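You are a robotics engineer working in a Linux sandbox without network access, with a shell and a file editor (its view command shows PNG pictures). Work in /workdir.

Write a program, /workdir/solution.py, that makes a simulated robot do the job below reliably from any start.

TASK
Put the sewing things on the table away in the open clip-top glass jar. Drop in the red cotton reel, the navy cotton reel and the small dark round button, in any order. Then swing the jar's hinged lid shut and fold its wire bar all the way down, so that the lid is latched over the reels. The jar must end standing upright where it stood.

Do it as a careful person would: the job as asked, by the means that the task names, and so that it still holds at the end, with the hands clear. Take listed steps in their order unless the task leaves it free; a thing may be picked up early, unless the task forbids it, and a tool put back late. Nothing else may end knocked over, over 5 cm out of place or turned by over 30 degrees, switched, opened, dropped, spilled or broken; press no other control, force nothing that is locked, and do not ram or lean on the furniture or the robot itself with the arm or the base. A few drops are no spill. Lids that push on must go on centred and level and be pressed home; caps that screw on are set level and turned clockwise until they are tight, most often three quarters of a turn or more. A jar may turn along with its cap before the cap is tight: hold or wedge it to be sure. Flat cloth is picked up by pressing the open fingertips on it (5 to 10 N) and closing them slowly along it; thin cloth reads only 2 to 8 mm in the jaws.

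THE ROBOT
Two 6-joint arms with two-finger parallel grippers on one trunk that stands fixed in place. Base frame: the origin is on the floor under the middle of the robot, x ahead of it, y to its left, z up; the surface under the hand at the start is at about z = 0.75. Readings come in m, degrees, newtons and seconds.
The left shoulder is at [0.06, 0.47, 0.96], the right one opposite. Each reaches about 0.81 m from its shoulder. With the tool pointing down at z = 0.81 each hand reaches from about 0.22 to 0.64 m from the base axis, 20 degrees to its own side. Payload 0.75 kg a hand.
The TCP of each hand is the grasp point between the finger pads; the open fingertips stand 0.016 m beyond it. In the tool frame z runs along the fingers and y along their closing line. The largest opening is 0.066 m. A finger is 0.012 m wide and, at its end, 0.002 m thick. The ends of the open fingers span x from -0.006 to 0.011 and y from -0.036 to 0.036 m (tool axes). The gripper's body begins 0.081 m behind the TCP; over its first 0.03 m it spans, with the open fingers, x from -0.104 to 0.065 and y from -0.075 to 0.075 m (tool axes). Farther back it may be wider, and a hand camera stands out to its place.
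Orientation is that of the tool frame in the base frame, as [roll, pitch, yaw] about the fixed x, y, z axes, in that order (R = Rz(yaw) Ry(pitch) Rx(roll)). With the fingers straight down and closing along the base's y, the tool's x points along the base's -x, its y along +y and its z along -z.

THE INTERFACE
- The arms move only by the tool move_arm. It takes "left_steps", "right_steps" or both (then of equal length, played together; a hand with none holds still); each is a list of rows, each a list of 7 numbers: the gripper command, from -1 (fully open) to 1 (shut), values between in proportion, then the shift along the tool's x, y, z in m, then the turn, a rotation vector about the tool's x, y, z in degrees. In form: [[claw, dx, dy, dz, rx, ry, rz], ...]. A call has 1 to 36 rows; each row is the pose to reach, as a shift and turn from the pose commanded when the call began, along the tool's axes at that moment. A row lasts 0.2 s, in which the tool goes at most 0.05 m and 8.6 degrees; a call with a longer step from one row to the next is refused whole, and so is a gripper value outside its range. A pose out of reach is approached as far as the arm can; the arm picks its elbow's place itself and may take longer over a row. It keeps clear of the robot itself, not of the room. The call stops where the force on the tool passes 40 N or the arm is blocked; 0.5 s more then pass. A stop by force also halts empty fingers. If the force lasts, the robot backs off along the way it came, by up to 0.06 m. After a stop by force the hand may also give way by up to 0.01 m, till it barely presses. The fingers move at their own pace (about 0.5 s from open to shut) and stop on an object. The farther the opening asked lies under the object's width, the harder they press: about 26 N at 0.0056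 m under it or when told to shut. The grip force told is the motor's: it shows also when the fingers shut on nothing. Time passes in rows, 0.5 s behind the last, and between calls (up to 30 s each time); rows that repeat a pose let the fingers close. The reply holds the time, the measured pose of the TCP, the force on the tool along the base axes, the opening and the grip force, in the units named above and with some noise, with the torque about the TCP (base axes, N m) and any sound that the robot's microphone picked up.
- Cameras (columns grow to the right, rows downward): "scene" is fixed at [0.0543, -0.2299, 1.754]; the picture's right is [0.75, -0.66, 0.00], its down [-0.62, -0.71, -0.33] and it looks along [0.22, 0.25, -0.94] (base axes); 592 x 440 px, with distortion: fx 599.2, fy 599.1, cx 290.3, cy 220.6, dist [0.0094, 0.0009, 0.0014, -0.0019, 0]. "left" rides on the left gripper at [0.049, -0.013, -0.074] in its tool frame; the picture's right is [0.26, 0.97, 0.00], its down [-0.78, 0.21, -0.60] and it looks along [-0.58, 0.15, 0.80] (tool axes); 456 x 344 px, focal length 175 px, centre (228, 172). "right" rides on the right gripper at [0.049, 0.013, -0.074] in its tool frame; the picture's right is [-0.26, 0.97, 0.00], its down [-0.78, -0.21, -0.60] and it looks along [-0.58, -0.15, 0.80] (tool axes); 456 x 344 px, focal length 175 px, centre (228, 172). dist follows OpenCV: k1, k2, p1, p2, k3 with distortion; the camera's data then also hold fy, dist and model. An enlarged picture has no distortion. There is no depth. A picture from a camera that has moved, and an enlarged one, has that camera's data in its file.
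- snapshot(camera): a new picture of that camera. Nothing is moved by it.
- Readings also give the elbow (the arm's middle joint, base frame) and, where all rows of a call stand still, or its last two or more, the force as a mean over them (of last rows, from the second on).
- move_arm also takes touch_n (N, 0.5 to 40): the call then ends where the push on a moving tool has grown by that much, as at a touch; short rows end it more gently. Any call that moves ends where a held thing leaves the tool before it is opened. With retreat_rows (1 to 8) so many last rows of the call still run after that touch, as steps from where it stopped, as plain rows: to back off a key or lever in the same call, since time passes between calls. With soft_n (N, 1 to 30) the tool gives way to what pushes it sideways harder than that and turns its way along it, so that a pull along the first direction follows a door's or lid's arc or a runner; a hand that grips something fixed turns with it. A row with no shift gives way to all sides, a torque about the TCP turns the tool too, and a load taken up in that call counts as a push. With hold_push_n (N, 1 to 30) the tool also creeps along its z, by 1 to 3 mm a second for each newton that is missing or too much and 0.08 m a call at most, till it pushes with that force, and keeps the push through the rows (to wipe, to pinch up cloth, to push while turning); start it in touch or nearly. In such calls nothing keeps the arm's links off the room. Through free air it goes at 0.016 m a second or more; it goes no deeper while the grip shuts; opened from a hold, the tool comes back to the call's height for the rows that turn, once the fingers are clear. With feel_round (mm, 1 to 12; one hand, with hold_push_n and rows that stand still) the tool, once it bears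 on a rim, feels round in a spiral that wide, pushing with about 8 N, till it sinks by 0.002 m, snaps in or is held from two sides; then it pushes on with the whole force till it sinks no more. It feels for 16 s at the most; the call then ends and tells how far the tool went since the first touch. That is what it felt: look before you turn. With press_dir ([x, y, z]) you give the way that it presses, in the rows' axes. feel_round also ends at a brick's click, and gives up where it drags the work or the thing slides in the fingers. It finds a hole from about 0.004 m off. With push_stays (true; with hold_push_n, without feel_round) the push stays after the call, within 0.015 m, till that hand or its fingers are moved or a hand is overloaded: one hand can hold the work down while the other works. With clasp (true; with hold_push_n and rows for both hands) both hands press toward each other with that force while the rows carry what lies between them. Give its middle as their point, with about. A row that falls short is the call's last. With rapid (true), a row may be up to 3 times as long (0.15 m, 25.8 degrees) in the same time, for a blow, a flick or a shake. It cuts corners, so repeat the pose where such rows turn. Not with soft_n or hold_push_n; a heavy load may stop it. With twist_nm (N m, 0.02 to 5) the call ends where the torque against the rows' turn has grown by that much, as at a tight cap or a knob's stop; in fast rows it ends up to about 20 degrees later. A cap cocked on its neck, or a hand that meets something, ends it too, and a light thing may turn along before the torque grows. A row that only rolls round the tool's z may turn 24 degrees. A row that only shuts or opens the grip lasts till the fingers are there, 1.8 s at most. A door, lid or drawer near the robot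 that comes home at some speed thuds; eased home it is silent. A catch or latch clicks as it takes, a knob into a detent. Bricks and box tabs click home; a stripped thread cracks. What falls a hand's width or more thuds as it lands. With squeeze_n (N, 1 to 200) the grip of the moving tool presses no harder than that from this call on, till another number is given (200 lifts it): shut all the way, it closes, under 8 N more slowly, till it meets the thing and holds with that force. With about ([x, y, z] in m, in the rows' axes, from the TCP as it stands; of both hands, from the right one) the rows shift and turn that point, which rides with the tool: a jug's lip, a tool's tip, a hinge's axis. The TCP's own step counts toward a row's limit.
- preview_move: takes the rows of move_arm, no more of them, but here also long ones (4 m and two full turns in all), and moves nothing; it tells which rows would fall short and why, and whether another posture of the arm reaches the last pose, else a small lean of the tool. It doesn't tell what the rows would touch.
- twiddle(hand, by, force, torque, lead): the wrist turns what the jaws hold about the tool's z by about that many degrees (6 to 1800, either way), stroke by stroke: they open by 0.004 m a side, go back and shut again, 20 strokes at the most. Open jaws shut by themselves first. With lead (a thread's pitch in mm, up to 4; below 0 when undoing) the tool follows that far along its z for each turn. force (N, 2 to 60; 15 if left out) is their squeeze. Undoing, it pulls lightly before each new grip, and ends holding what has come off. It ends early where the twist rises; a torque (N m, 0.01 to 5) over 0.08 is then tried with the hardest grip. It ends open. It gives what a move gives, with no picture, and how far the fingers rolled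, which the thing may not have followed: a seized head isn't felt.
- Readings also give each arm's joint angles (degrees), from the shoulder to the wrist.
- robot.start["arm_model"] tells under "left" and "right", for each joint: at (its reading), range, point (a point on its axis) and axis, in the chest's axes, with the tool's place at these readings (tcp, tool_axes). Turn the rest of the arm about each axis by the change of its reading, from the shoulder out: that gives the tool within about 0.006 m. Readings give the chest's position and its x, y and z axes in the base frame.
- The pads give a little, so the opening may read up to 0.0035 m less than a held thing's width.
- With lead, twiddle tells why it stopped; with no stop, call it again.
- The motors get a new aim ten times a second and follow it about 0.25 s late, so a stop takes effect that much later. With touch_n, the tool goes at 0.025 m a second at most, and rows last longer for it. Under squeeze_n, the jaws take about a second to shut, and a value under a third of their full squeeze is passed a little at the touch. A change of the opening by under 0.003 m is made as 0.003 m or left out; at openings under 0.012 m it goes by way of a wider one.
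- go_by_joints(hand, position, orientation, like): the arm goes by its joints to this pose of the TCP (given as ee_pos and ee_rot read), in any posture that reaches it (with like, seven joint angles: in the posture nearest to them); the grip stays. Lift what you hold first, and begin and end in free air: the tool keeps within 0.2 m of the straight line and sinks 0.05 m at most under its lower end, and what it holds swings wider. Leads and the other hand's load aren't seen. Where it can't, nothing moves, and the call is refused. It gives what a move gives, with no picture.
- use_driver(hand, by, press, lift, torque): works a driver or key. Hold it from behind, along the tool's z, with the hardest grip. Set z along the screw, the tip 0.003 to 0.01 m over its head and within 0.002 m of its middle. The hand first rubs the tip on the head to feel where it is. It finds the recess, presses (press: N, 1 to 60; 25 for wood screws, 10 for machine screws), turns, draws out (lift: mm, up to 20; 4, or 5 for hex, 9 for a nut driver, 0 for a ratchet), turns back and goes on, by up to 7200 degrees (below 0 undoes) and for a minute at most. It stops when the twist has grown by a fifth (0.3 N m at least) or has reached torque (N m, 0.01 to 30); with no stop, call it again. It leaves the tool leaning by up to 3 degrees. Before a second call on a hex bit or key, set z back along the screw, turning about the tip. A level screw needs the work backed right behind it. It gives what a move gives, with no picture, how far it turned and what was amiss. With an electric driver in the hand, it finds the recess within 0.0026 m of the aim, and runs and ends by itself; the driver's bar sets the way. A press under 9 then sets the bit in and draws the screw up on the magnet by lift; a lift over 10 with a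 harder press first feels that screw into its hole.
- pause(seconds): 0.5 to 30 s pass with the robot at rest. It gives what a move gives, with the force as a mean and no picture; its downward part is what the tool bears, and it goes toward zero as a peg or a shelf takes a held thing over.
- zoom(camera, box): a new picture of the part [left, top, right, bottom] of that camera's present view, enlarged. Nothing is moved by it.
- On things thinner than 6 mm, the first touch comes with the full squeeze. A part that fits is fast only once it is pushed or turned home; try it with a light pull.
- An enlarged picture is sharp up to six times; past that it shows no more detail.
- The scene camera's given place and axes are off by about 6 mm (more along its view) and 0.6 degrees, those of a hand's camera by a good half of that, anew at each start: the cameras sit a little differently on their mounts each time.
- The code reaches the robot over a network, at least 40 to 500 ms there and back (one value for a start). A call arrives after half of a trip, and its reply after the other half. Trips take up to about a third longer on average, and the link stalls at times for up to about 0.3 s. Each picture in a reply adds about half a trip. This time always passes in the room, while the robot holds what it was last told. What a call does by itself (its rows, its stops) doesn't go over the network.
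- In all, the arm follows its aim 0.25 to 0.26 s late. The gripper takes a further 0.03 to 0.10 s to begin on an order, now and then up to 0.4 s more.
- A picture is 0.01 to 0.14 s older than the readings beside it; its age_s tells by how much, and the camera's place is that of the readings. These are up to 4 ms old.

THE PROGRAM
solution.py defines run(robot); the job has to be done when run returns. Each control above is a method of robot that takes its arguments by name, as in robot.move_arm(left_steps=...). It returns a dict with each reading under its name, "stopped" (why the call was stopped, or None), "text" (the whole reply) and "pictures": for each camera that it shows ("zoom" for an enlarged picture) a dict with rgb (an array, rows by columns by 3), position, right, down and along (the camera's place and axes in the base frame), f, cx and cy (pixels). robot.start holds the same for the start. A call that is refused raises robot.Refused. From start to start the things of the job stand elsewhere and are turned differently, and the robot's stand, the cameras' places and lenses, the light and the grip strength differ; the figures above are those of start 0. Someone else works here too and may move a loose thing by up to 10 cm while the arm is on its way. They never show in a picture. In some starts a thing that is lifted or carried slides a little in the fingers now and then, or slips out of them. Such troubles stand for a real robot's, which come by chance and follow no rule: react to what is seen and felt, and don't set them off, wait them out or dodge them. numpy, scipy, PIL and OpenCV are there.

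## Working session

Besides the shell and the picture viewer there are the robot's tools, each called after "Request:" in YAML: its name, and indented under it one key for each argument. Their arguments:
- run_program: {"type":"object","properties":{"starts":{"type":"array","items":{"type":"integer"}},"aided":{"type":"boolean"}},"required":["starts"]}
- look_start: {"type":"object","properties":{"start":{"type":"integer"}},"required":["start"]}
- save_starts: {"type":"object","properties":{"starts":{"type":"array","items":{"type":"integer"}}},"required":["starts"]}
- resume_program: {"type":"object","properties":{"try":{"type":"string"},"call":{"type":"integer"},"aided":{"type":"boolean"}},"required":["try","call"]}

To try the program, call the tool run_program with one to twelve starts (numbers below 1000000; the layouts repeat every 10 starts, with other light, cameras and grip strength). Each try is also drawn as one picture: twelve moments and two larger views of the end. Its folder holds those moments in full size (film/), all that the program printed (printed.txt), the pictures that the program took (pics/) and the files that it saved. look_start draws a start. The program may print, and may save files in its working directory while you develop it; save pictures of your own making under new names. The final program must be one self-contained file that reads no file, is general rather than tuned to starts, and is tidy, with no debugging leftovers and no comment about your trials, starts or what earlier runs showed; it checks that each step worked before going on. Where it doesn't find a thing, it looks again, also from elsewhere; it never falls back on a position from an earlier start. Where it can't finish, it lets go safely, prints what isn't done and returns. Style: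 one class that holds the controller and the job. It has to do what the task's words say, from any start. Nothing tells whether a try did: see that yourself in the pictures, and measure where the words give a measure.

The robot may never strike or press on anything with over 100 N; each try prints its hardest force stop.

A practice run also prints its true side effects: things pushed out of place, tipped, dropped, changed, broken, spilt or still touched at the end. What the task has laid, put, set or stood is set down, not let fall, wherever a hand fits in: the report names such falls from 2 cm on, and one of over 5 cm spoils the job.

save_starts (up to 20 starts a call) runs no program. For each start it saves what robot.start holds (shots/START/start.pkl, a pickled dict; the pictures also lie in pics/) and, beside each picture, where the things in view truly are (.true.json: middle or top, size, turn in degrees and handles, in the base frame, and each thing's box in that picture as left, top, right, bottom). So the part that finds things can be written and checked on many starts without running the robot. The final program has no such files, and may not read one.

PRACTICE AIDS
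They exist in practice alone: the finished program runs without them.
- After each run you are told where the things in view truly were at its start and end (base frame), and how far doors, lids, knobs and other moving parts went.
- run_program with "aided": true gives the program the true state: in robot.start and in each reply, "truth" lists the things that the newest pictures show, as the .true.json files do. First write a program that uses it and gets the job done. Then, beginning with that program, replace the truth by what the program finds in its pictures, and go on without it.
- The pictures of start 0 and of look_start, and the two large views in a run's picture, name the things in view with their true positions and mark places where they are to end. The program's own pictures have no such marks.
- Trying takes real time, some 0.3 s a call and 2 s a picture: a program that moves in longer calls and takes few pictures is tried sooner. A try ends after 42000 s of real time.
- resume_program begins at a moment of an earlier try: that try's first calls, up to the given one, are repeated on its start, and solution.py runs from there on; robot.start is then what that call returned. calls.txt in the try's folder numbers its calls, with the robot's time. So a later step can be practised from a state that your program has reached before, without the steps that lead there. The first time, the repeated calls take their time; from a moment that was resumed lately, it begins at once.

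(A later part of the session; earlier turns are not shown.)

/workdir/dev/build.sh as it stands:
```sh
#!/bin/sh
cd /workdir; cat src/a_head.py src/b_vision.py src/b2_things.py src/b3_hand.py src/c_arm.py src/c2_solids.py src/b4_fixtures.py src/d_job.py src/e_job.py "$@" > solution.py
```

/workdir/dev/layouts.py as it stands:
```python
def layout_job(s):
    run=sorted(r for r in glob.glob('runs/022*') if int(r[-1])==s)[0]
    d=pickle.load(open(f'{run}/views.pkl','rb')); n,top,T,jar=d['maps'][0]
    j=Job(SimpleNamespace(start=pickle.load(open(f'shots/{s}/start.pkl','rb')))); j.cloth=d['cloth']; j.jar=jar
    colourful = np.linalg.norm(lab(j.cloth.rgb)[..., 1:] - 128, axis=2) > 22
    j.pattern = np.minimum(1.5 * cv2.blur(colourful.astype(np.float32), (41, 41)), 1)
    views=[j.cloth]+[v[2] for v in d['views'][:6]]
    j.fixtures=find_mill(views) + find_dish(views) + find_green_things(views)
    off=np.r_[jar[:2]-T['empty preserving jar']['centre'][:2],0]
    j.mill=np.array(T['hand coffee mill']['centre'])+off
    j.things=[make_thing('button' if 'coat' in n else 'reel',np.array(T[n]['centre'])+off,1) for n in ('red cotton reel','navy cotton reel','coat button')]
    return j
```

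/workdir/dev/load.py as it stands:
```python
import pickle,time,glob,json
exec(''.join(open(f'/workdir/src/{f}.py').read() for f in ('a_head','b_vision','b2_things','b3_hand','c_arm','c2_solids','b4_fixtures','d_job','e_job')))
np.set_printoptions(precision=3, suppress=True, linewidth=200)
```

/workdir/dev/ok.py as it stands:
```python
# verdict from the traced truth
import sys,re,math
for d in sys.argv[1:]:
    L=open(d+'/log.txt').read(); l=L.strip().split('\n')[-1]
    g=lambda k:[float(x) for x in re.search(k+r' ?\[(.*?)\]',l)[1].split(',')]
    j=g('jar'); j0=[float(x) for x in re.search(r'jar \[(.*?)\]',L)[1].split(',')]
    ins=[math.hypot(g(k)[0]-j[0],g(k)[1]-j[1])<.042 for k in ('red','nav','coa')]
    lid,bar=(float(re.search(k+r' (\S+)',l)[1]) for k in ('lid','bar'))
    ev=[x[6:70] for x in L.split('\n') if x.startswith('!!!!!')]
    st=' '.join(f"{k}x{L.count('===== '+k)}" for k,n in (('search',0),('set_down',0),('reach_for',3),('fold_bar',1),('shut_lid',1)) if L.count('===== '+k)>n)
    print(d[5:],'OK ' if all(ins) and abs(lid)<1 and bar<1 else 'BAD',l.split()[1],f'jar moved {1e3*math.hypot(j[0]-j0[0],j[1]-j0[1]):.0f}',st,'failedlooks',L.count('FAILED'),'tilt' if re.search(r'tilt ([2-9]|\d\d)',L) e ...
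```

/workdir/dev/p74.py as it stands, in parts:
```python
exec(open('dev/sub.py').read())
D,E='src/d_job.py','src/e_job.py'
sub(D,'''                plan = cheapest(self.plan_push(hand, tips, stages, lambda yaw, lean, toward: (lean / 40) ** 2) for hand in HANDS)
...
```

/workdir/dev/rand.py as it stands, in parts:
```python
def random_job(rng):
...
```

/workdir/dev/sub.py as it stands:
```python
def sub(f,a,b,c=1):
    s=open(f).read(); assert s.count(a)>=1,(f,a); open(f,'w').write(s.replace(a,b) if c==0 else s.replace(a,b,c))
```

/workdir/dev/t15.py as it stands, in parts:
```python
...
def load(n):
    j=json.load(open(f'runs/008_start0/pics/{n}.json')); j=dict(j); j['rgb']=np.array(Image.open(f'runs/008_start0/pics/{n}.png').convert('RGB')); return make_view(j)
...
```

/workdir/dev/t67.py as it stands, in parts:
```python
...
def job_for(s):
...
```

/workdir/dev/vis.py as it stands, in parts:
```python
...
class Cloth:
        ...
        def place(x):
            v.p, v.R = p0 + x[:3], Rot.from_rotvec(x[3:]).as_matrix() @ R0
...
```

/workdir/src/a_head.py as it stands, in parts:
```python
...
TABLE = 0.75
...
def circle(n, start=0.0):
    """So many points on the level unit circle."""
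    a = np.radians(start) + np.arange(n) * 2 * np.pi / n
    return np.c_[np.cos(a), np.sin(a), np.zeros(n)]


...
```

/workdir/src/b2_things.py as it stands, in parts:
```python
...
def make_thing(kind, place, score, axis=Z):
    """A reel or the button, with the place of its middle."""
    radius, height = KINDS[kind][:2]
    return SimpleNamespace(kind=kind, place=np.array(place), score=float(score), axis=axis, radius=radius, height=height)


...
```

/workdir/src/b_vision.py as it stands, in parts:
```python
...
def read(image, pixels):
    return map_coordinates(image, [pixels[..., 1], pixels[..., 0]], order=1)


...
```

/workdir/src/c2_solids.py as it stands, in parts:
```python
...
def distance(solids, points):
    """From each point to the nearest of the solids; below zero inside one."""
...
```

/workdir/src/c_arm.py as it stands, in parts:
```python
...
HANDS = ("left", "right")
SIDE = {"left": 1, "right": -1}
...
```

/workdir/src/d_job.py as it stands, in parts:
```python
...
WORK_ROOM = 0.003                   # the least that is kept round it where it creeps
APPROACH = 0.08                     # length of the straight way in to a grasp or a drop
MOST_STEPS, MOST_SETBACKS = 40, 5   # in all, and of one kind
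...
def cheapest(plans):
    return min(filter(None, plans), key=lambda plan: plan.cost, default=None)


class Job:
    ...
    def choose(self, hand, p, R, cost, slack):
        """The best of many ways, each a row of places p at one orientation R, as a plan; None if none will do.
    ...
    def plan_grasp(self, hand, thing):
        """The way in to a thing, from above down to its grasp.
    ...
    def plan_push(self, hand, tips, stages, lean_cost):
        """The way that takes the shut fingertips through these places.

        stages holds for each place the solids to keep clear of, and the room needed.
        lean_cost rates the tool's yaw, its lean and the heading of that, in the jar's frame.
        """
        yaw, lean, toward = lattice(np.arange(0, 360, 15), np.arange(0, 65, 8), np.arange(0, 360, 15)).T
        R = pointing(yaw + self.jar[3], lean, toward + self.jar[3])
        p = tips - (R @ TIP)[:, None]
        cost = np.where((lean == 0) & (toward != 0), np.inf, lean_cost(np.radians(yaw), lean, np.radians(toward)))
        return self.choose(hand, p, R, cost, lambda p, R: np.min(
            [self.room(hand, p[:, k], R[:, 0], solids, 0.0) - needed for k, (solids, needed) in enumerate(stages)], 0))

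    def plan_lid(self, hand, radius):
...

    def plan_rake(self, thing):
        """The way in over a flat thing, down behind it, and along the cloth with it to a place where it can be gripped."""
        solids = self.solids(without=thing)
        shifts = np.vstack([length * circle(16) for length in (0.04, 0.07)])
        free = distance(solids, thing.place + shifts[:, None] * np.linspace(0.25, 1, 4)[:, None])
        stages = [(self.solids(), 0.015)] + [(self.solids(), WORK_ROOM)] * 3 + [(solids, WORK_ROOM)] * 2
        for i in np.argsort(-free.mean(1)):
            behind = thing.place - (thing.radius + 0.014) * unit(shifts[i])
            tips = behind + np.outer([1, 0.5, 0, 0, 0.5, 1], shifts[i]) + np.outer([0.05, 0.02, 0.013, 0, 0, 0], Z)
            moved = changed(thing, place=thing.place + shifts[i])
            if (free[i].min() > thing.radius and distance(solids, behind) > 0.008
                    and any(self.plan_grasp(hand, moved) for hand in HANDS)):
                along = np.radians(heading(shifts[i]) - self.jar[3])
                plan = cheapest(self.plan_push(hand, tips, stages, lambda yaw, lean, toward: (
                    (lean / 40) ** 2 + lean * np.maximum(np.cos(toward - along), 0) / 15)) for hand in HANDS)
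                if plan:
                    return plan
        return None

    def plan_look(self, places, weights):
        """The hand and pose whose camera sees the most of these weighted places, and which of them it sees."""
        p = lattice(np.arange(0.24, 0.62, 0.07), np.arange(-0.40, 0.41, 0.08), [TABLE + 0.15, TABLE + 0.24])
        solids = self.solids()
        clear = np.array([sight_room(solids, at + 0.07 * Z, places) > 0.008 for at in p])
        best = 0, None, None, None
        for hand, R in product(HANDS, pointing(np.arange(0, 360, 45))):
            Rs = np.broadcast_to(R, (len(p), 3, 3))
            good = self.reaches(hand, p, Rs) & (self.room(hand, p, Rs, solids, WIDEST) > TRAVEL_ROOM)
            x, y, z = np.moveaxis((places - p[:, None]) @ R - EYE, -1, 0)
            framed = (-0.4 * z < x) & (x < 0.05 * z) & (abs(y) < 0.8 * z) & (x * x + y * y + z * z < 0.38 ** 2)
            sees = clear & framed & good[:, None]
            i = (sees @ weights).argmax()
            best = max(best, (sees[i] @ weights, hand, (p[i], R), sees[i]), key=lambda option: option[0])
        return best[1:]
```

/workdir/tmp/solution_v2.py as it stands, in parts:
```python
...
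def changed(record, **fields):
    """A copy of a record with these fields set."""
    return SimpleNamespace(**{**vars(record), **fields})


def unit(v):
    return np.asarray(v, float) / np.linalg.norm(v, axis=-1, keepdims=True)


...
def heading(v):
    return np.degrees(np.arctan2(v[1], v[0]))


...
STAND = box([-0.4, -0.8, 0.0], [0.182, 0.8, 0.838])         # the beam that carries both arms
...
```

```bash
cd /workdir && cat > dev/t75.py <<'EOF'
# collect button places with no direct grasp, in random layouts
import sys
__name__='x'
exec(open('/workdir/dev/t67.py').read()); exec(open('/workdir/dev/rand.py').read())
k=int(sys.argv[1]); out=[]; t0=time.time(); n=0
while time.time()-t0<480:
    seed=1000*k+n; n+=1; rng=np.random.default_rng(seed); j=random_job(rng)
    while True:
        p=j.jar[:3]+np.sqrt(rng.uniform(.09**2,.2**2))*circle(1,rng.uniform(0,360))[0]+(TABLE+.0025)*Z
        if p[0]>.19 and distance(j.fixtures,p)>.03: break
    t=make_thing('button',p,1); j.things=[t]
    if not any(j.plan_grasp(h,t) for h in sorted(HANDS,key=lambda h:-SIDE[h]*p[1])): out.append((seed,t)); print(seed,p[:2],j.jar,j.mill[:2],round(np.linalg.norm(p[:2]-j.jar[:2]),3),flush=True)
print(len(out),'of',n); pickle.dump(out,open(f'tmp/tight{k}.pkl','wb'))
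EOF
(python dev/t75.py 1 > tmp/t1.txt &) ; python dev/t75.py 2 > tmp/t2.txt; sleep 15; cat tmp/t1.txt tmp/t2.txt
```

```text
1012 [0.455 0.138] [ 0.344  0.145  0.    27.969] [0.6  0.15] 0.111
1045 [0.194 0.1  ] [ 0.365  0.154  0.    21.312] [0.65 0.15] 0.179
1055 [0.222 0.197] [  0.284   0.131   0.    -35.675] [0.6  0.15] 0.09
1109 [ 0.2   -0.021] [ 0.303 -0.01   0.    91.122] [0.6 0.1] 0.103
1124 [ 0.198 -0.036] [ 0.297  0.06   0.    42.367] [0.6 0.1] 0.138
1196 [0.21  0.008] [ 0.325 -0.018  0.    83.348] [0.65 0.05] 0.119
1209 [0.193 0.117] [  0.304   0.092   0.    -97.052] [0.6  0.05] 0.114
1210 [0.211 0.004] [  0.32    0.027   0.    151.13 ] [0.6  0.05] 0.111
1277 [0.233 0.127] [  0.349   0.152   0.    -34.04 ] [0.6  0.15] 0.118
1289 [0.224 0.111] [  0.321   0.138   0.    101.609] [0.65 0.1 ] 0.101
1291 [0.191 0.107] [  0.354   0.063   0.    -17.264] [0.6  0.05] 0.169
1300 [0.242 0.002] [  0.366   0.016   0.    177.085] [0.6  0.05] 0.124
1332 [0.474 0.144] [  0.368   0.155   0.    138.623] [0.6  0.15] 0.107
1354 [0.534 0.126] [ 0.373  0.137  0.    11.608] [0.65 0.1 ] 0.161
1392 [0.216 0.063] [ 0.287  0.122  0.    26.789] [0.6 0.1] 0.093
1422 [0.488 0.14 ] [  0.372   0.178   0.    176.302] [0.6  0.15] 0.122
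1427 [0.191 0.03 ] [  0.303  -0.016   0.    -62.691] [0.6  0.05] 0.122
1436 [ 0.208 -0.065] [ 0.324 -0.034  0.    43.011] [0.6  0.05] 0.12
1441 [0.249 0.1  ] [  0.364   0.105   0.    -10.265] [0.6 0.1] 0.115
1474 [0.197 0.053] [ 0.306  0.109  0.    76.491] [0.6  0.15] 0.122
1477 [0.216 0.197] [  0.326   0.141   0.    -81.968] [0.6 0.1] 0.123
1480 [0.237 0.104] [ 0.337  0.091  0.    46.086] [0.6  0.15] 0.101
1484 [0.196 0.226] [  0.285   0.124   0.    -23.947] [0.6  0.15] 0.135
1503 [0.191 0.14 ] [ 0.367  0.072  0.    96.337] [0.6  0.15] 0.188
1525 [0.208 0.153] [   0.313    0.143    0.    -166.538] [0.6 0.1] 0.106
25 of 526
2043 [0.198 0.039] [ 0.33   0.087  0.    44.895] [0.6  0.15] 0.14
2049 [ 0.201 -0.005] [   0.336    0.048    0.    -173.114] [0.6 0.1] 0.145
2052 [0.493 0.106] [  0.374   0.061   0.    -39.275] [0.6 0.1] 0.127
2083 [0.217 0.158] [  0.33    0.112   0.    -61.229] [0.6  0.15] 0.122
2095 [0.192 0.089] [ 0.374  0.124  0.    71.898] [0.6  0.15] 0.186
2096 [0.194 0.159] [   0.286    0.114    0.    -120.119] [0.6 0.1] 0.102
2101 [0.207 0.057] [ 0.338  0.095  0.    -3.465] [0.6  0.05] 0.137
2121 [0.204 0.111] [   0.301    0.044    0.    -175.108] [0.6 0.1] 0.118
2122 [0.251 0.025] [   0.342    0.012    0.    -136.064] [0.6 0.1] 0.092
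2156 [0.476 0.127] [  0.366   0.118   0.    131.321] [0.6  0.15] 0.111
2184 [0.192 0.181] [  0.32    0.097   0.    147.609] [0.6  0.15] 0.153
2208 [0.202 0.089] [ 0.343  0.074  0.    61.018] [0.6  0.15] 0.141
2217 [0.198 0.144] [  0.357   0.15    0.    -63.542] [0.6 0.1] 0.159
2229 [0.194 0.029] [ 0.332 -0.007  0.    20.27 ] [0.65 0.05] 0.142
2278 [0.264 0.073] [  0.354   0.061   0.    163.116] [0.65 0.15] 0.09
2293 [0.195 0.09 ] [ 0.31   0.034  0.    -4.587] [0.6  0.05] 0.128
2345 [0.208 0.043] [ 0.34   0.09   0.    38.739] [0.6 0.1] 0.14
2363 [0.194 0.012] [   0.303   -0.031    0.    -118.604] [0.6  0.05] 0.117
2370 [0.491 0.177] [ 0.399  0.135  0.    74.687] [0.6 0.1] 0.101
2379 [0.252 0.138] [  0.355   0.149   0.    162.329] [0.6 0.1] 0.104
2418 [0.215 0.18 ] [   0.286    0.12     0.    -112.73 ] [0.6 0.1] 0.093
2425 [0.197 0.039] [ 0.294  0.081  0.    88.896] [0.6  0.15] 0.106
22 of 427
```

```bash
cd /workdir
python - <<'EOF'
import sys,re; sys.path.insert(0,'dev')
from sub import sub
s=open('src/d_job.py').read()
a=s.index('    def plan_rake('); b=s.index('    def plan_look(')
open('tmp/old_rake.py','w').write('class Old(Job):\n'+s[a:b])
new='''    def plan_rake(self, thing):
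        """The way in over a flat thing, down behind it, and along the cloth with it to a place where it can be gripped.

        Where no way has the usual room, one that only just fits will do.
        """
        solids = self.solids(without=thing)
        shifts = np.vstack([length * circle(16) for length in (0.04, 0.07)])
        free = distance(solids, thing.place + shifts[:, None] * np.linspace(0.25, 1, 4)[:, None])
        shifts = [shifts[i] for i in np.argsort(-free.mean(1)) if free[i].min() > thing.radius]
        frees = cache(lambda i: any(self.plan_grasp(hand, changed(thing, place=thing.place + shifts[i])) for hand in HANDS))
        for room, (i, shift) in product((WORK_ROOM, 0), enumerate(shifts)):
            behind = thing.place - (thing.radius + 0.012) * unit(shift)
            way_in = np.outer([0.055, 0.025, 0], unit(shift)) + np.outer([0.04, 0.018, 0.012], Z)
            tips = behind + np.r_[way_in, np.outer([0, 0.5, 1], shift)]
            stages = [(self.solids(), 0.008 + 2 * room)] + [(self.solids(), room)] * 3 + [(solids, room)] * 2
            along = np.radians(heading(shift) - self.jar[3])
            plan = distance(solids, behind) > 0.008 and cheapest(self.plan_push(hand, tips, stages, lambda yaw, lean, toward: (
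                (lean / 40) ** 2 + lean * np.maximum(np.cos(toward - along), 0) / 15)) for hand in HANDS)
            if plan and frees(i):
                return plan
        return None

'''
open('src/d_job.py','w').write(s[:a]+new+s[b:])
sub('src/d_job.py','''        return self.choose(hand, p, R, cost, lambda p, R: np.min(
            [self.room(hand, p[:, k], R[:, 0], solids, 0.0) - needed for k, (solids, needed) in enumerate(stages)], 0))
''','''
        def slack(p, R):
            spare = np.full(len(p), np.inf)
            for k, (solids, needed) in enumerate(stages):
                if spare.max() > 0:
                    spare = np.minimum(spare, self.room(hand, p[:, k], R[:, 0], solids, 0.0) - needed)
            return spare

        return self.choose(hand, p, R, cost, slack)
''')
EOF
cat > dev/t76.py <<'EOF'
import sys
__name__='x'
exec(open('/workdir/dev/t67.py').read()); exec(open('/workdir/dev/rand.py').read()); exec(open('/workdir/tmp/old_rake.py').read())
def describe(R):
    z=R[:,2]; return f"[lean {np.degrees(np.arccos(np.clip(-z[2],-1,1))):.0f} to {heading(z):.0f} yaw {heading(-R[:,0]):.0f}]"
k=int(sys.argv[1]); cases=pickle.load(open(f'tmp/tight{k}.pkl','rb'))
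if k==2: cases=[(None,make_thing('button',[*xy,TABLE+.0025],1)) for xy in ((.194,.003),(.255,-.007),(.298,-.003))]+cases
for seed,t in cases:
    j=random_job(np.random.default_rng(seed)) if seed else job_for(4); j.things=[t]; t0=time.time()
    r=j.plan_rake(t); out=f'{seed} {t.place[:2]} {time.time()-t0:.0f}s '
    if r: out+=f"{r.hand[0]} {describe(r.R)} dir {heading(r.places[-1]-r.places[3]):.0f} room {(1000*j.room(r.hand,r.places,np.broadcast_to(r.R,(6,3,3)),j.solids(without=t),0.)).round().astype(int)}"
    else: out+='NONE'
    print(out,flush=True)
EOF
(python dev/t76.py 1 > tmp/t1.txt 2>&1 &) ; timeout 560 python dev/t76.py 2 > tmp/t2.txt 2>&1; cat tmp/t1.txt tmp/t2.txt
```

```text
1012 [0.455 0.138] 24s NONE
1045 [0.194 0.1  ] 74s r [lean 48 to 141 yaw -108] dir -90 room [ 9  9 10  6  6  6]
1055 [0.222 0.197] 25s l [lean 48 to -126 yaw 111] dir 22 room [30 18  5  3  4  4]
1109 [ 0.2   -0.021] 42s NONE
1124 [ 0.198 -0.036] 41s r [lean 32 to 147 yaw -97] dir -67 room [15 13  4  4 15 22]
1196 [0.21  0.008] 53s NONE
1209 [0.193 0.117] 39s NONE
1210 [0.211 0.004] 52s NONE
1277 [0.233 0.127] 2s l [lean 24 to 101 yaw -169] dir -67 room [17  7 10  6  6  6]
1289 [0.224 0.111] 42s NONE
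1291 [0.191 0.107] 46s NONE
1300 [0.242 0.002] 2s r [lean 24 to 87 yaw 177] dir -68 room [15 11  9  5  6  6]
1332 [0.474 0.144] 18s NONE
1354 [0.534 0.126] 10s l [lean 32 to -48 yaw 29] dir -68 room [14 12 13  9  9  5]
1392 [0.216 0.063] 41s NONE
1422 [0.488 0.14 ] 8s l [lean 40 to 56 yaw -45] dir -135 room [ 9  6  5  5  8 15]
None [0.194 0.003] 61s NONE
None [ 0.255 -0.007] 32s r [lean 8 to 9 yaw 174] dir -90 room [14  2  8  7  7  7]
None [ 0.298 -0.003] 23s r [lean 48 to 69 yaw -21] dir -90 room [24 11  8  8  8  8]
2043 [0.198 0.039] 49s NONE
2049 [ 0.201 -0.005] 42s r [lean 32 to 142 yaw -102] dir -67 room [24 10  4  4 14 21]
2052 [0.493 0.106] 8s l [lean 48 to -54 yaw 46] dir 135 room [17 15  6  4  5  5]
2083 [0.217 0.158] 35s l [lean 8 to -76 yaw 179] dir 90 room [9 4 4 3 2 3]
2095 [0.192 0.089] 55s NONE
2096 [0.194 0.159] 36s NONE
2101 [0.207 0.057] 47s r [lean 32 to 117 yaw -166] dir -90 room [8 7 7 4 4 4]
2121 [0.204 0.111] 26s l [lean 40 to -130 yaw 164] dir 45 room [19  8  1  1 10 22]
2122 [0.251 0.025] 47s NONE
2156 [0.476 0.127] 17s NONE
2184 [0.192 0.181] 46s l [lean 32 to -152 yaw 92] dir 90 room [ 9  9  3  3 10 10]
2208 [0.202 0.089] 33s l [lean 24 to -134 yaw 178] dir 68 room [11  2  1  1  4 12]
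```

```bash
cd /workdir && pkill -f t76.py; python - <<'EOF'
import sys,re; sys.path.insert(0,'dev')
from sub import sub
sub('src/d_job.py','product((WORK_ROOM, 0), enumerate(shifts))','product((WORK_ROOM, -PADDING), enumerate(shifts))')
sub('src/d_job.py','(self.solids(), 0.008 + 2 * room)','(self.solids(), 0.010 + room)')
sub('src/d_job.py','''APPROACH = 0.08 ''','''PADDING = 0.002                     # the solids are about so much larger than what they stand for
APPROACH = 0.08 ''')
EOF
cat > dev/t77.py <<'EOF'
import sys
__name__='x'
exec(open('/workdir/dev/t67.py').read())
def describe(R):
    z=R[:,2]; return f"[lean {np.degrees(np.arccos(np.clip(-z[2],-1,1))):.0f} to {heading(z):.0f} yaw {heading(-R[:,0]):.0f}]"
for xy in eval(sys.argv[1]):
    t=make_thing('button',[*xy,TABLE+.0025],1); j=job_for(4); j.things=[t]; t0=time.time()
    r=j.plan_rake(t); out=f'{t.place[:2]} {time.time()-t0:.0f}s '
    if r: out+=f"{r.hand[0]} {describe(r.R)} dir {heading(r.places[-1]-r.places[3]):.0f} room {(1000*j.room(r.hand,r.places,np.broadcast_to(r.R,(6,3,3)),j.solids(without=t),0.)).round().astype(int)}"
    else: out+='NONE'
    print(out,flush=True)
EOF
(python dev/t77.py "[(.194,.003),(.198,.0),(.19,.006)]" > tmp/t1.txt 2>&1 &) ; python dev/t77.py "[(.194,.012),(.194,-.006),(.188,0.0)]"; sleep 20; cat tmp/t1.txt; sed -n 118,140p runs/033_start5444/calls.txt | tr '\n' ';'
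```

```text
[0.194 0.012] 76s r [lean 48 to 129 yaw -108] dir -90 room [9 6 1 1 2 2]
[ 0.194 -0.006] 46s r [lean 32 to 144 yaw -100] dir -67 room [10  6 -1 -1  5 17]
[0.188 0.   ] 63s NONE
[0.194 0.003] 72s r [lean 48 to 129 yaw -108] dir -90 room [9 9 1 1 2 2]
[0.198 0.   ] 47s r [lean 40 to 144 yaw -138] dir -67 room [10 12  3  3  5 13]
[0.19  0.006] 62s NONE
118 225.4 s move_arm;119 226.8 s move_arm;120 228.1 s move_arm;121 228.4 s snapshot;122 230.9 s move_arm;123 235.1 s move_arm;124 238.0 s move_arm;125 238.4 s zoom;126 239.0 s zoom;127 239.5 s zoom;128 240.1 s zoom;129 240.9 s zoom;130 244.4 s move_arm;131 248.5 s move_arm;132 251.5 s move_arm;133 252.0 s snapshot;134 265.7 s move_arm;135 268.7 s move_arm;136 269.1 s zoom;137 269.6 s zoom;138 270.3 s zoom;139 270.8 s zoom;140 271.6 s zoom;
```

```bash
cd /workdir; dev/build.sh; python dev/lint.py | head -4; dev/build.sh dev/trace.py
```

```text
unused ['__init__']
undefined {'setback'}
unknown attrs set()
no doc: ['unit', 'heading', 'read', 'lab', 'disc_mean', 'closed', 'bar_outline', 'shoulder', 'angle_between', 'thing_solid', 'opening_for', 'cheapest', 'run', '__init__', 'joints', 'left_to_do']
```

Request:
run_program:
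  starts: [5444,143,144]
  aided: true

```text
start 5444: the program ran to its end; ended at 457 s after 238 calls; force stops 0; side effects: none; picture: runs/034_start5444/film.png
truly, at the start (base frame, m): red cotton reel middle [0.213, 0.151, 0.767], turned 43.0 degrees; empty preserving jar middle [0.374, -0.011, 0.82], turned 54.0 degrees; navy cotton reel middle [0.409, -0.224, 0.767], turned 48.0 degrees; coat button middle [0.242, 0.067, 0.752], turned 150.0 degrees; empty preserving jar lid middle [0.31, 0.035, 0.932], turned to 115.0 degrees (shut 0.0, open 115.0); empty preserving jar clip middle [0.431, -0.052, 0.888], turned to 110.0 degrees (shut 0.0, open 110.0); coffee mill crank middle [0.6, 0.157, 0.944], turned to -0.0 degrees (shut 0.0, open 360.0); sponge middle [0.43, 0.3, 0.766]; hand coffee mill middle [0.6, 0.1, 0.833], turned 0.0 degrees; coffee mill drawer middle [0.6, 0.075, 0.792], turned 0.0 degrees
truly, at the end (base frame, m): red cotton reel middle [0.378, -0.033, 0.776], turned 153.0 degrees; empty preserving jar middle [0.374, -0.011, 0.82], turned 54.0 degrees; navy cotton reel middle [0.374, 0.001, 0.772], turned -89.0 degrees; coat button middle [0.353, -0.024, 0.757], turned 81.0 degrees; empty preserving jar lid middle [0.374, -0.011, 0.899], turned to -0.0 degrees (shut 0.0, open 115.0); empty preserving jar clip middle [0.418, -0.043, 0.858], turned to -0.0 degrees (shut 0.0, open 110.0); sponge middle [0.43, 0.3, 0.766]
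truly, parts that move: empty preserving jar lid turns from 0 (shut) to 115 (open) degrees: 115 at the start, -0 to 115 on the way, -0 at the end; empty preserving jar clip turns from 0 (shut) to 110 (open) degrees: 110 at the start, -0 to 110 on the way, -0 at the end; coffee mill crank turns from 0 (shut) to 360 (open) degrees: -0 at the start, -0 to -0 on the way, -0 at the end; nutcracker lever turns from 0 (shut) to 85 (open) degrees: 85 at the start, 85 to 85 on the way, 85 at the end

start 143: the program ran to its end; ended at 384 s after 232 calls; force stops 0; side effects: none; picture: runs/034_start143/film.png
truly, at the start (base frame, m): red cotton reel middle [0.488, 0.147, 0.767], turned -35.0 degrees; empty preserving jar middle [0.41, -0.008, 0.82], turned 76.0 degrees; navy cotton reel middle [0.586, -0.204, 0.767], turned -148.0 degrees; coat button middle [0.272, -0.028, 0.752], turned 87.0 degrees; empty preserving jar lid middle [0.334, 0.011, 0.932], turned to 115.0 degrees (shut 0.0, open 115.0); empty preserving jar clip middle [0.479, -0.025, 0.888], turned to 110.0 degrees (shut 0.0, open 110.0); coffee mill crank middle [0.7, 0.157, 0.944], turned to -0.0 degrees (shut 0.0, open 360.0)
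truly, at the end (base frame, m): red cotton reel middle [0.387, -0.004, 0.769], turned 110.0 degrees; empty preserving jar middle [0.41, -0.008, 0.82], turned 76.0 degrees; navy cotton reel middle [0.431, -0.009, 0.769], turned -127.0 degrees; coat button middle [0.403, -0.036, 0.757], turned -166.0 degrees; empty preserving jar lid middle [0.41, -0.008, 0.899], turned to -0.0 degrees (shut 0.0, open 115.0); empty preserving jar clip middle [0.462, -0.021, 0.858], turned to 0.2 degrees (shut 0.0, open 110.0); sponge middle [0.53, 0.3, 0.766]
truly, parts that move: empty preserving jar lid turns from 0 (shut) to 115 (open) degrees: 115 at the start, -0 to 115 on the way, -0 at the end; empty preserving jar clip turns from 0 (shut) to 110 (open) degrees: 110 at the start, 0.2 to 110 on the way, 0.2 at the end; coffee mill crank turns from 0 (shut) to 360 (open) degrees: -0 at the start, -0 to -0 on the way, -0 at the end

start 144: the program ran to its end; ended at 387 s after 237 calls; force stops 0; side effects: none; picture: runs/034_start144/film.png
truly, at the start (base frame, m): red cotton reel middle [0.213, 0.151, 0.767], turned 43.0 degrees; empty preserving jar middle [0.374, -0.011, 0.82], turned 54.0 degrees; navy cotton reel middle [0.409, -0.224, 0.767], turned 48.0 degrees; coat button middle [0.242, 0.067, 0.752], turned 150.0 degrees; empty preserving jar lid middle [0.31, 0.035, 0.932], turned to 115.0 degrees (shut 0.0, open 115.0); empty preserving jar clip middle [0.431, -0.052, 0.888], turned to 110.0 degrees (shut 0.0, open 110.0); coffee mill crank middle [0.6, 0.157, 0.944], turned to -0.0 degrees (shut 0.0, open 360.0); sponge middle [0.43, 0.3, 0.766]; hand coffee mill middle [0.6, 0.1, 0.833], turned 0.0 degrees; coffee mill drawer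 middle [0.6, 0.075, 0.792], turned 0.0 degrees
truly, at the end (base frame, m): red cotton reel middle [0.37, -0.028, 0.769], turned 134.0 degrees; empty preserving jar middle [0.374, -0.011, 0.82], turned 54.0 degrees; navy cotton reel middle [0.379, 0.005, 0.772], turned 116.0 degrees; coat button middle [0.372, -0.018, 0.787], turned 85.0 degrees; empty preserving jar lid middle [0.374, -0.011, 0.899], turned to -0.0 degrees (shut 0.0, open 115.0); empty preserving jar clip middle [0.418, -0.043, 0.858], turned to 0.2 degrees (shut 0.0, open 110.0); sponge middle [0.43, 0.3, 0.766]
truly, parts that move: empty preserving jar lid turns from 0 (shut) to 115 (open) degrees: 115 at the start, -0 to 115 on the way, -0 at the end; empty preserving jar clip turns from 0 (shut) to 110 (open) degrees: 110 at the start, 0.2 to 110 on the way, 0.2 at the end; coffee mill crank turns from 0 (shut) to 360 (open) degrees: -0 at the start, -0 to -0 on the way, -0 at the end; nutcracker lever turns from 0 (shut) to 85 (open) degrees: 85 at the start, 85 to 85 on the way, 85 at the end
```

```bash
cd /workdir; python dev/ok.py runs/034*; for d in runs/034*; do echo $d; grep -o "coa\[[^]]*\]" $d/log.txt | head -8 | tr '\n' ' '; echo; grep -E "===== (reach_for|rake|search)" $d/log.txt; grep -A9 "reach_for.*button" $d/log.txt | cut -c1-150; done; sed -n 108,126p runs/033_start5444/calls.txt | tr '\n' ';'
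```

```text
034_start143 OK  232 jar moved 0  failedlooks 0  []
034_start144 OK  237 jar moved 0  failedlooks 0  []
034_start5444 OK  238 jar moved 0  failedlooks 0  []
runs/034_start143
coa[0.272,-0.028,0.752] coa[0.277,-0.029,0.753] coa[0.276,-0.03,0.759] coa[0.274,-0.042,0.78] coa[0.277,-0.057,0.801] coa[0.277,-0.07,0.821] coa[0.276,-0.095,0.995] coa[0.41,-0.016,0.966] 
===== reach_for #34 left reel cost 5.2
===== reach_for #75 right reel cost 5.3
===== reach_for #117 right button cost 8.1
===== reach_for #117 right button cost 8.1
#118 grip right 0.066 -> 0.0657 0.1  
TRAVEL right [ 0.2774 -0.0798  0.8326] [lean 32 to 90 yaw -90]
#121 t228 mv r36 [ 0.2774 -0.0798  0.8326] err [-0.4  0.5 -0.6] 0.4 F 7 gap 0.0657  
#122 LOOK right  change [ 1.8 -1.   1.3] 0.3 errors [ 1.6 -0.7  0.4 -3.8 -1.8  2.3  2.8 -0.2 -5.5] matches [115, 205, 159] 
   spot button (array([ 0.2776, -0.031 ,  0.7525]), array([ 0.3, -0.7,  0. ]), 0.62)
#123 grip right 0.044 -> 0.0436 0.0  
#124 t231 mv r1 [ 0.2777 -0.0726  0.8226] err [ 0.8 -1.5 -0.3] 0.4 F 13 gap 0.0436  
#125 t233 mv r1 [ 0.2776 -0.0657  0.8128] err [0.  0.6 0.4] 0.2 F 13 gap 0.0436  
#126 LOOK right  change [ 0.3 -0.8  0.2] 0.1 errors [ 1.6 -0.7  0.4 -3.8 -1.7  2.4  3.3 -0.8 -5.3] matches [77, 188, 144] 
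runs/034_start144
coa[0.242,0.067,0.752] coa[0.242,0.068,0.753] coa[0.241,0.069,0.758] coa[0.238,0.084,0.779] coa[0.242,0.102,0.797] coa[0.242,0.119,0.816] coa[0.206,0.18,0.909] coa[0.335,0.059,1.057] 
===== reach_for #34 right reel cost 4.2
===== reach_for #71 left reel cost 5.8
===== reach_for #113 left button cost 8.1
===== reach_for #113 left button cost 8.1
#114 grip left 0.066 -> 0.0655 0.1  
TRAVEL left [0.2346 0.1177 0.8285] [lean 4 to -0 yaw 180]
#117 t207 mv l18 [0.2346 0.1177 0.9085] err [ 2.   0.7 -1.2] 0.1 F 7 gap 0.0655  
#118 t208 mv l5 [0.2346 0.1177 0.8285] err [-1.2  0.1 -1.3] 0.3 F 14 gap 0.0655  
#119 LOOK left  change [ 2.2  1.5 -0.7] 0.3 errors [ 0.4 -0.4  0.9 -0.4  0.2  2.4  3.7 -1.4  3.3] matches [74, 196, 169] 
   spot button (array([0.2408, 0.0698, 0.7525]), array([0.6, 2.1, 0. ]), 0.54)
#120 grip left 0.044 -> 0.0436 0.0  
#121 t212 mv l1 [0.2357 0.1108 0.8184] err [-0.1  0.7  1.4] 0.2 F 14 gap 0.0436  
#122 t213 mv l1 [0.2359 0.1023 0.8107] err [-0.6 -0.5  0.4] 0.2 F 14 gap 0.0436  
runs/034_start5444
coa[0.242,0.067,0.752] coa[0.243,0.07,0.753] coa[0.242,0.072,0.758] coa[0.241,0.086,0.778] coa[0.241,0.105,0.797] coa[0.241,0.12,0.815] coa[0.209,0.18,1.004] coa[0.379,-0.007,1.04] 
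===== reach_for #34 right reel cost 4.2
===== reach_for #73 left reel cost 5.4
===== reach_for #115 left button cost 9.4
===== reach_for #115 left button cost 9.4
#116 grip left 0.066 -> 0.0657 0.1  
TRAVEL left [0.2377 0.1188 0.8284] [lean 4 to -7 yaw 172]
#119 t249 mv l20 [0.2377 0.1188 0.9084] err [ 0.  -0.9 -0.5] 0.5 F 8 gap 0.0657  
#120 t251 mv l5 [0.2377 0.1188 0.8284] err [ 0.9  1.6 -1.3] 0.3 F 14 gap 0.0657  
#121 LOOK left  change [ 0.4  0.7 -0.3] 0.2 errors [ 0.2 -0.1 -0.  -0.7  0.5  2.8  4.2  3.   1.4] matches [147, 327, 320] 
   spot button (array([0.245 , 0.0691, 0.7525]), array([1.7, 1. , 0. ]), 0.58)
#122 grip left 0.044 -> 0.0436 0.1  
#123 t256 mv l1 [0.2397 0.1116 0.8187] err [-1.8  0.1  0.3] 0.2 F 13 gap 0.0436  
#124 t257 mv l1 [0.2402 0.1022 0.8106] err [ 0.1 -0.4  0.1] 0.2 F 15 gap 0.0436  
108 207.5 s zoom;109 208.1 s zoom;110 208.6 s zoom;111 209.2 s zoom;112 210.0 s zoom;113 214.5 s move_arm;114 218.6 s move_arm;115 221.3 s move_arm;116 221.8 s snapshot;117 224.4 s move_arm;118 225.4 s move_arm;119 226.8 s move_arm;120 228.1 s move_arm;121 228.4 s snapshot;122 230.9 s move_arm;123 235.1 s move_arm;124 238.0 s move_arm;125 238.4 s zoom;126 239.0 s zoom;
```

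```bash
cd /workdir && ls && cat dev/build.sh dev/rbuild.sh && wc -l src/* && ls runs | tail -30
```

```text
dev
pics
runs
shots
solution.py
src
start0
tmp
#!/bin/sh
cd /workdir; cat src/a_head.py src/b_vision.py src/b2_things.py src/b3_hand.py src/c_arm.py src/c2_solids.py src/b4_fixtures.py src/d_job.py src/e_job.py "$@" > solution.py
#!/bin/sh
# build for resume_program (robot.start has no scene picture there)
cd /workdir; dev/build.sh "$@"; sed -i 's/make_view(robot.start\["pictures"\]\["scene"\])/make_view(robot.snapshot(camera="scene")["pictures"]["scene"])/' solution.py
   83 src/a_head.py
   95 src/b2_things.py
   88 src/b3_hand.py
   57 src/b4_fixtures.py
  233 src/b_vision.py
  103 src/c2_solids.py
   95 src/c_arm.py
  395 src/d_job.py
  397 src/e_job.py
 1546 total
031_start123
031_start124
031_start125
031_start126
031_start127
031_start128
031_start129
032_start130
032_start131
032_start132
032_start133
032_start134
032_start135
032_start136
032_start137
032_start138
032_start139
033_start1000
033_start10999
033_start2111
033_start3222
033_start4333
033_start5444
033_start6555
033_start7666
033_start8777
033_start9888
034_start143
034_start144
034_start5444
```

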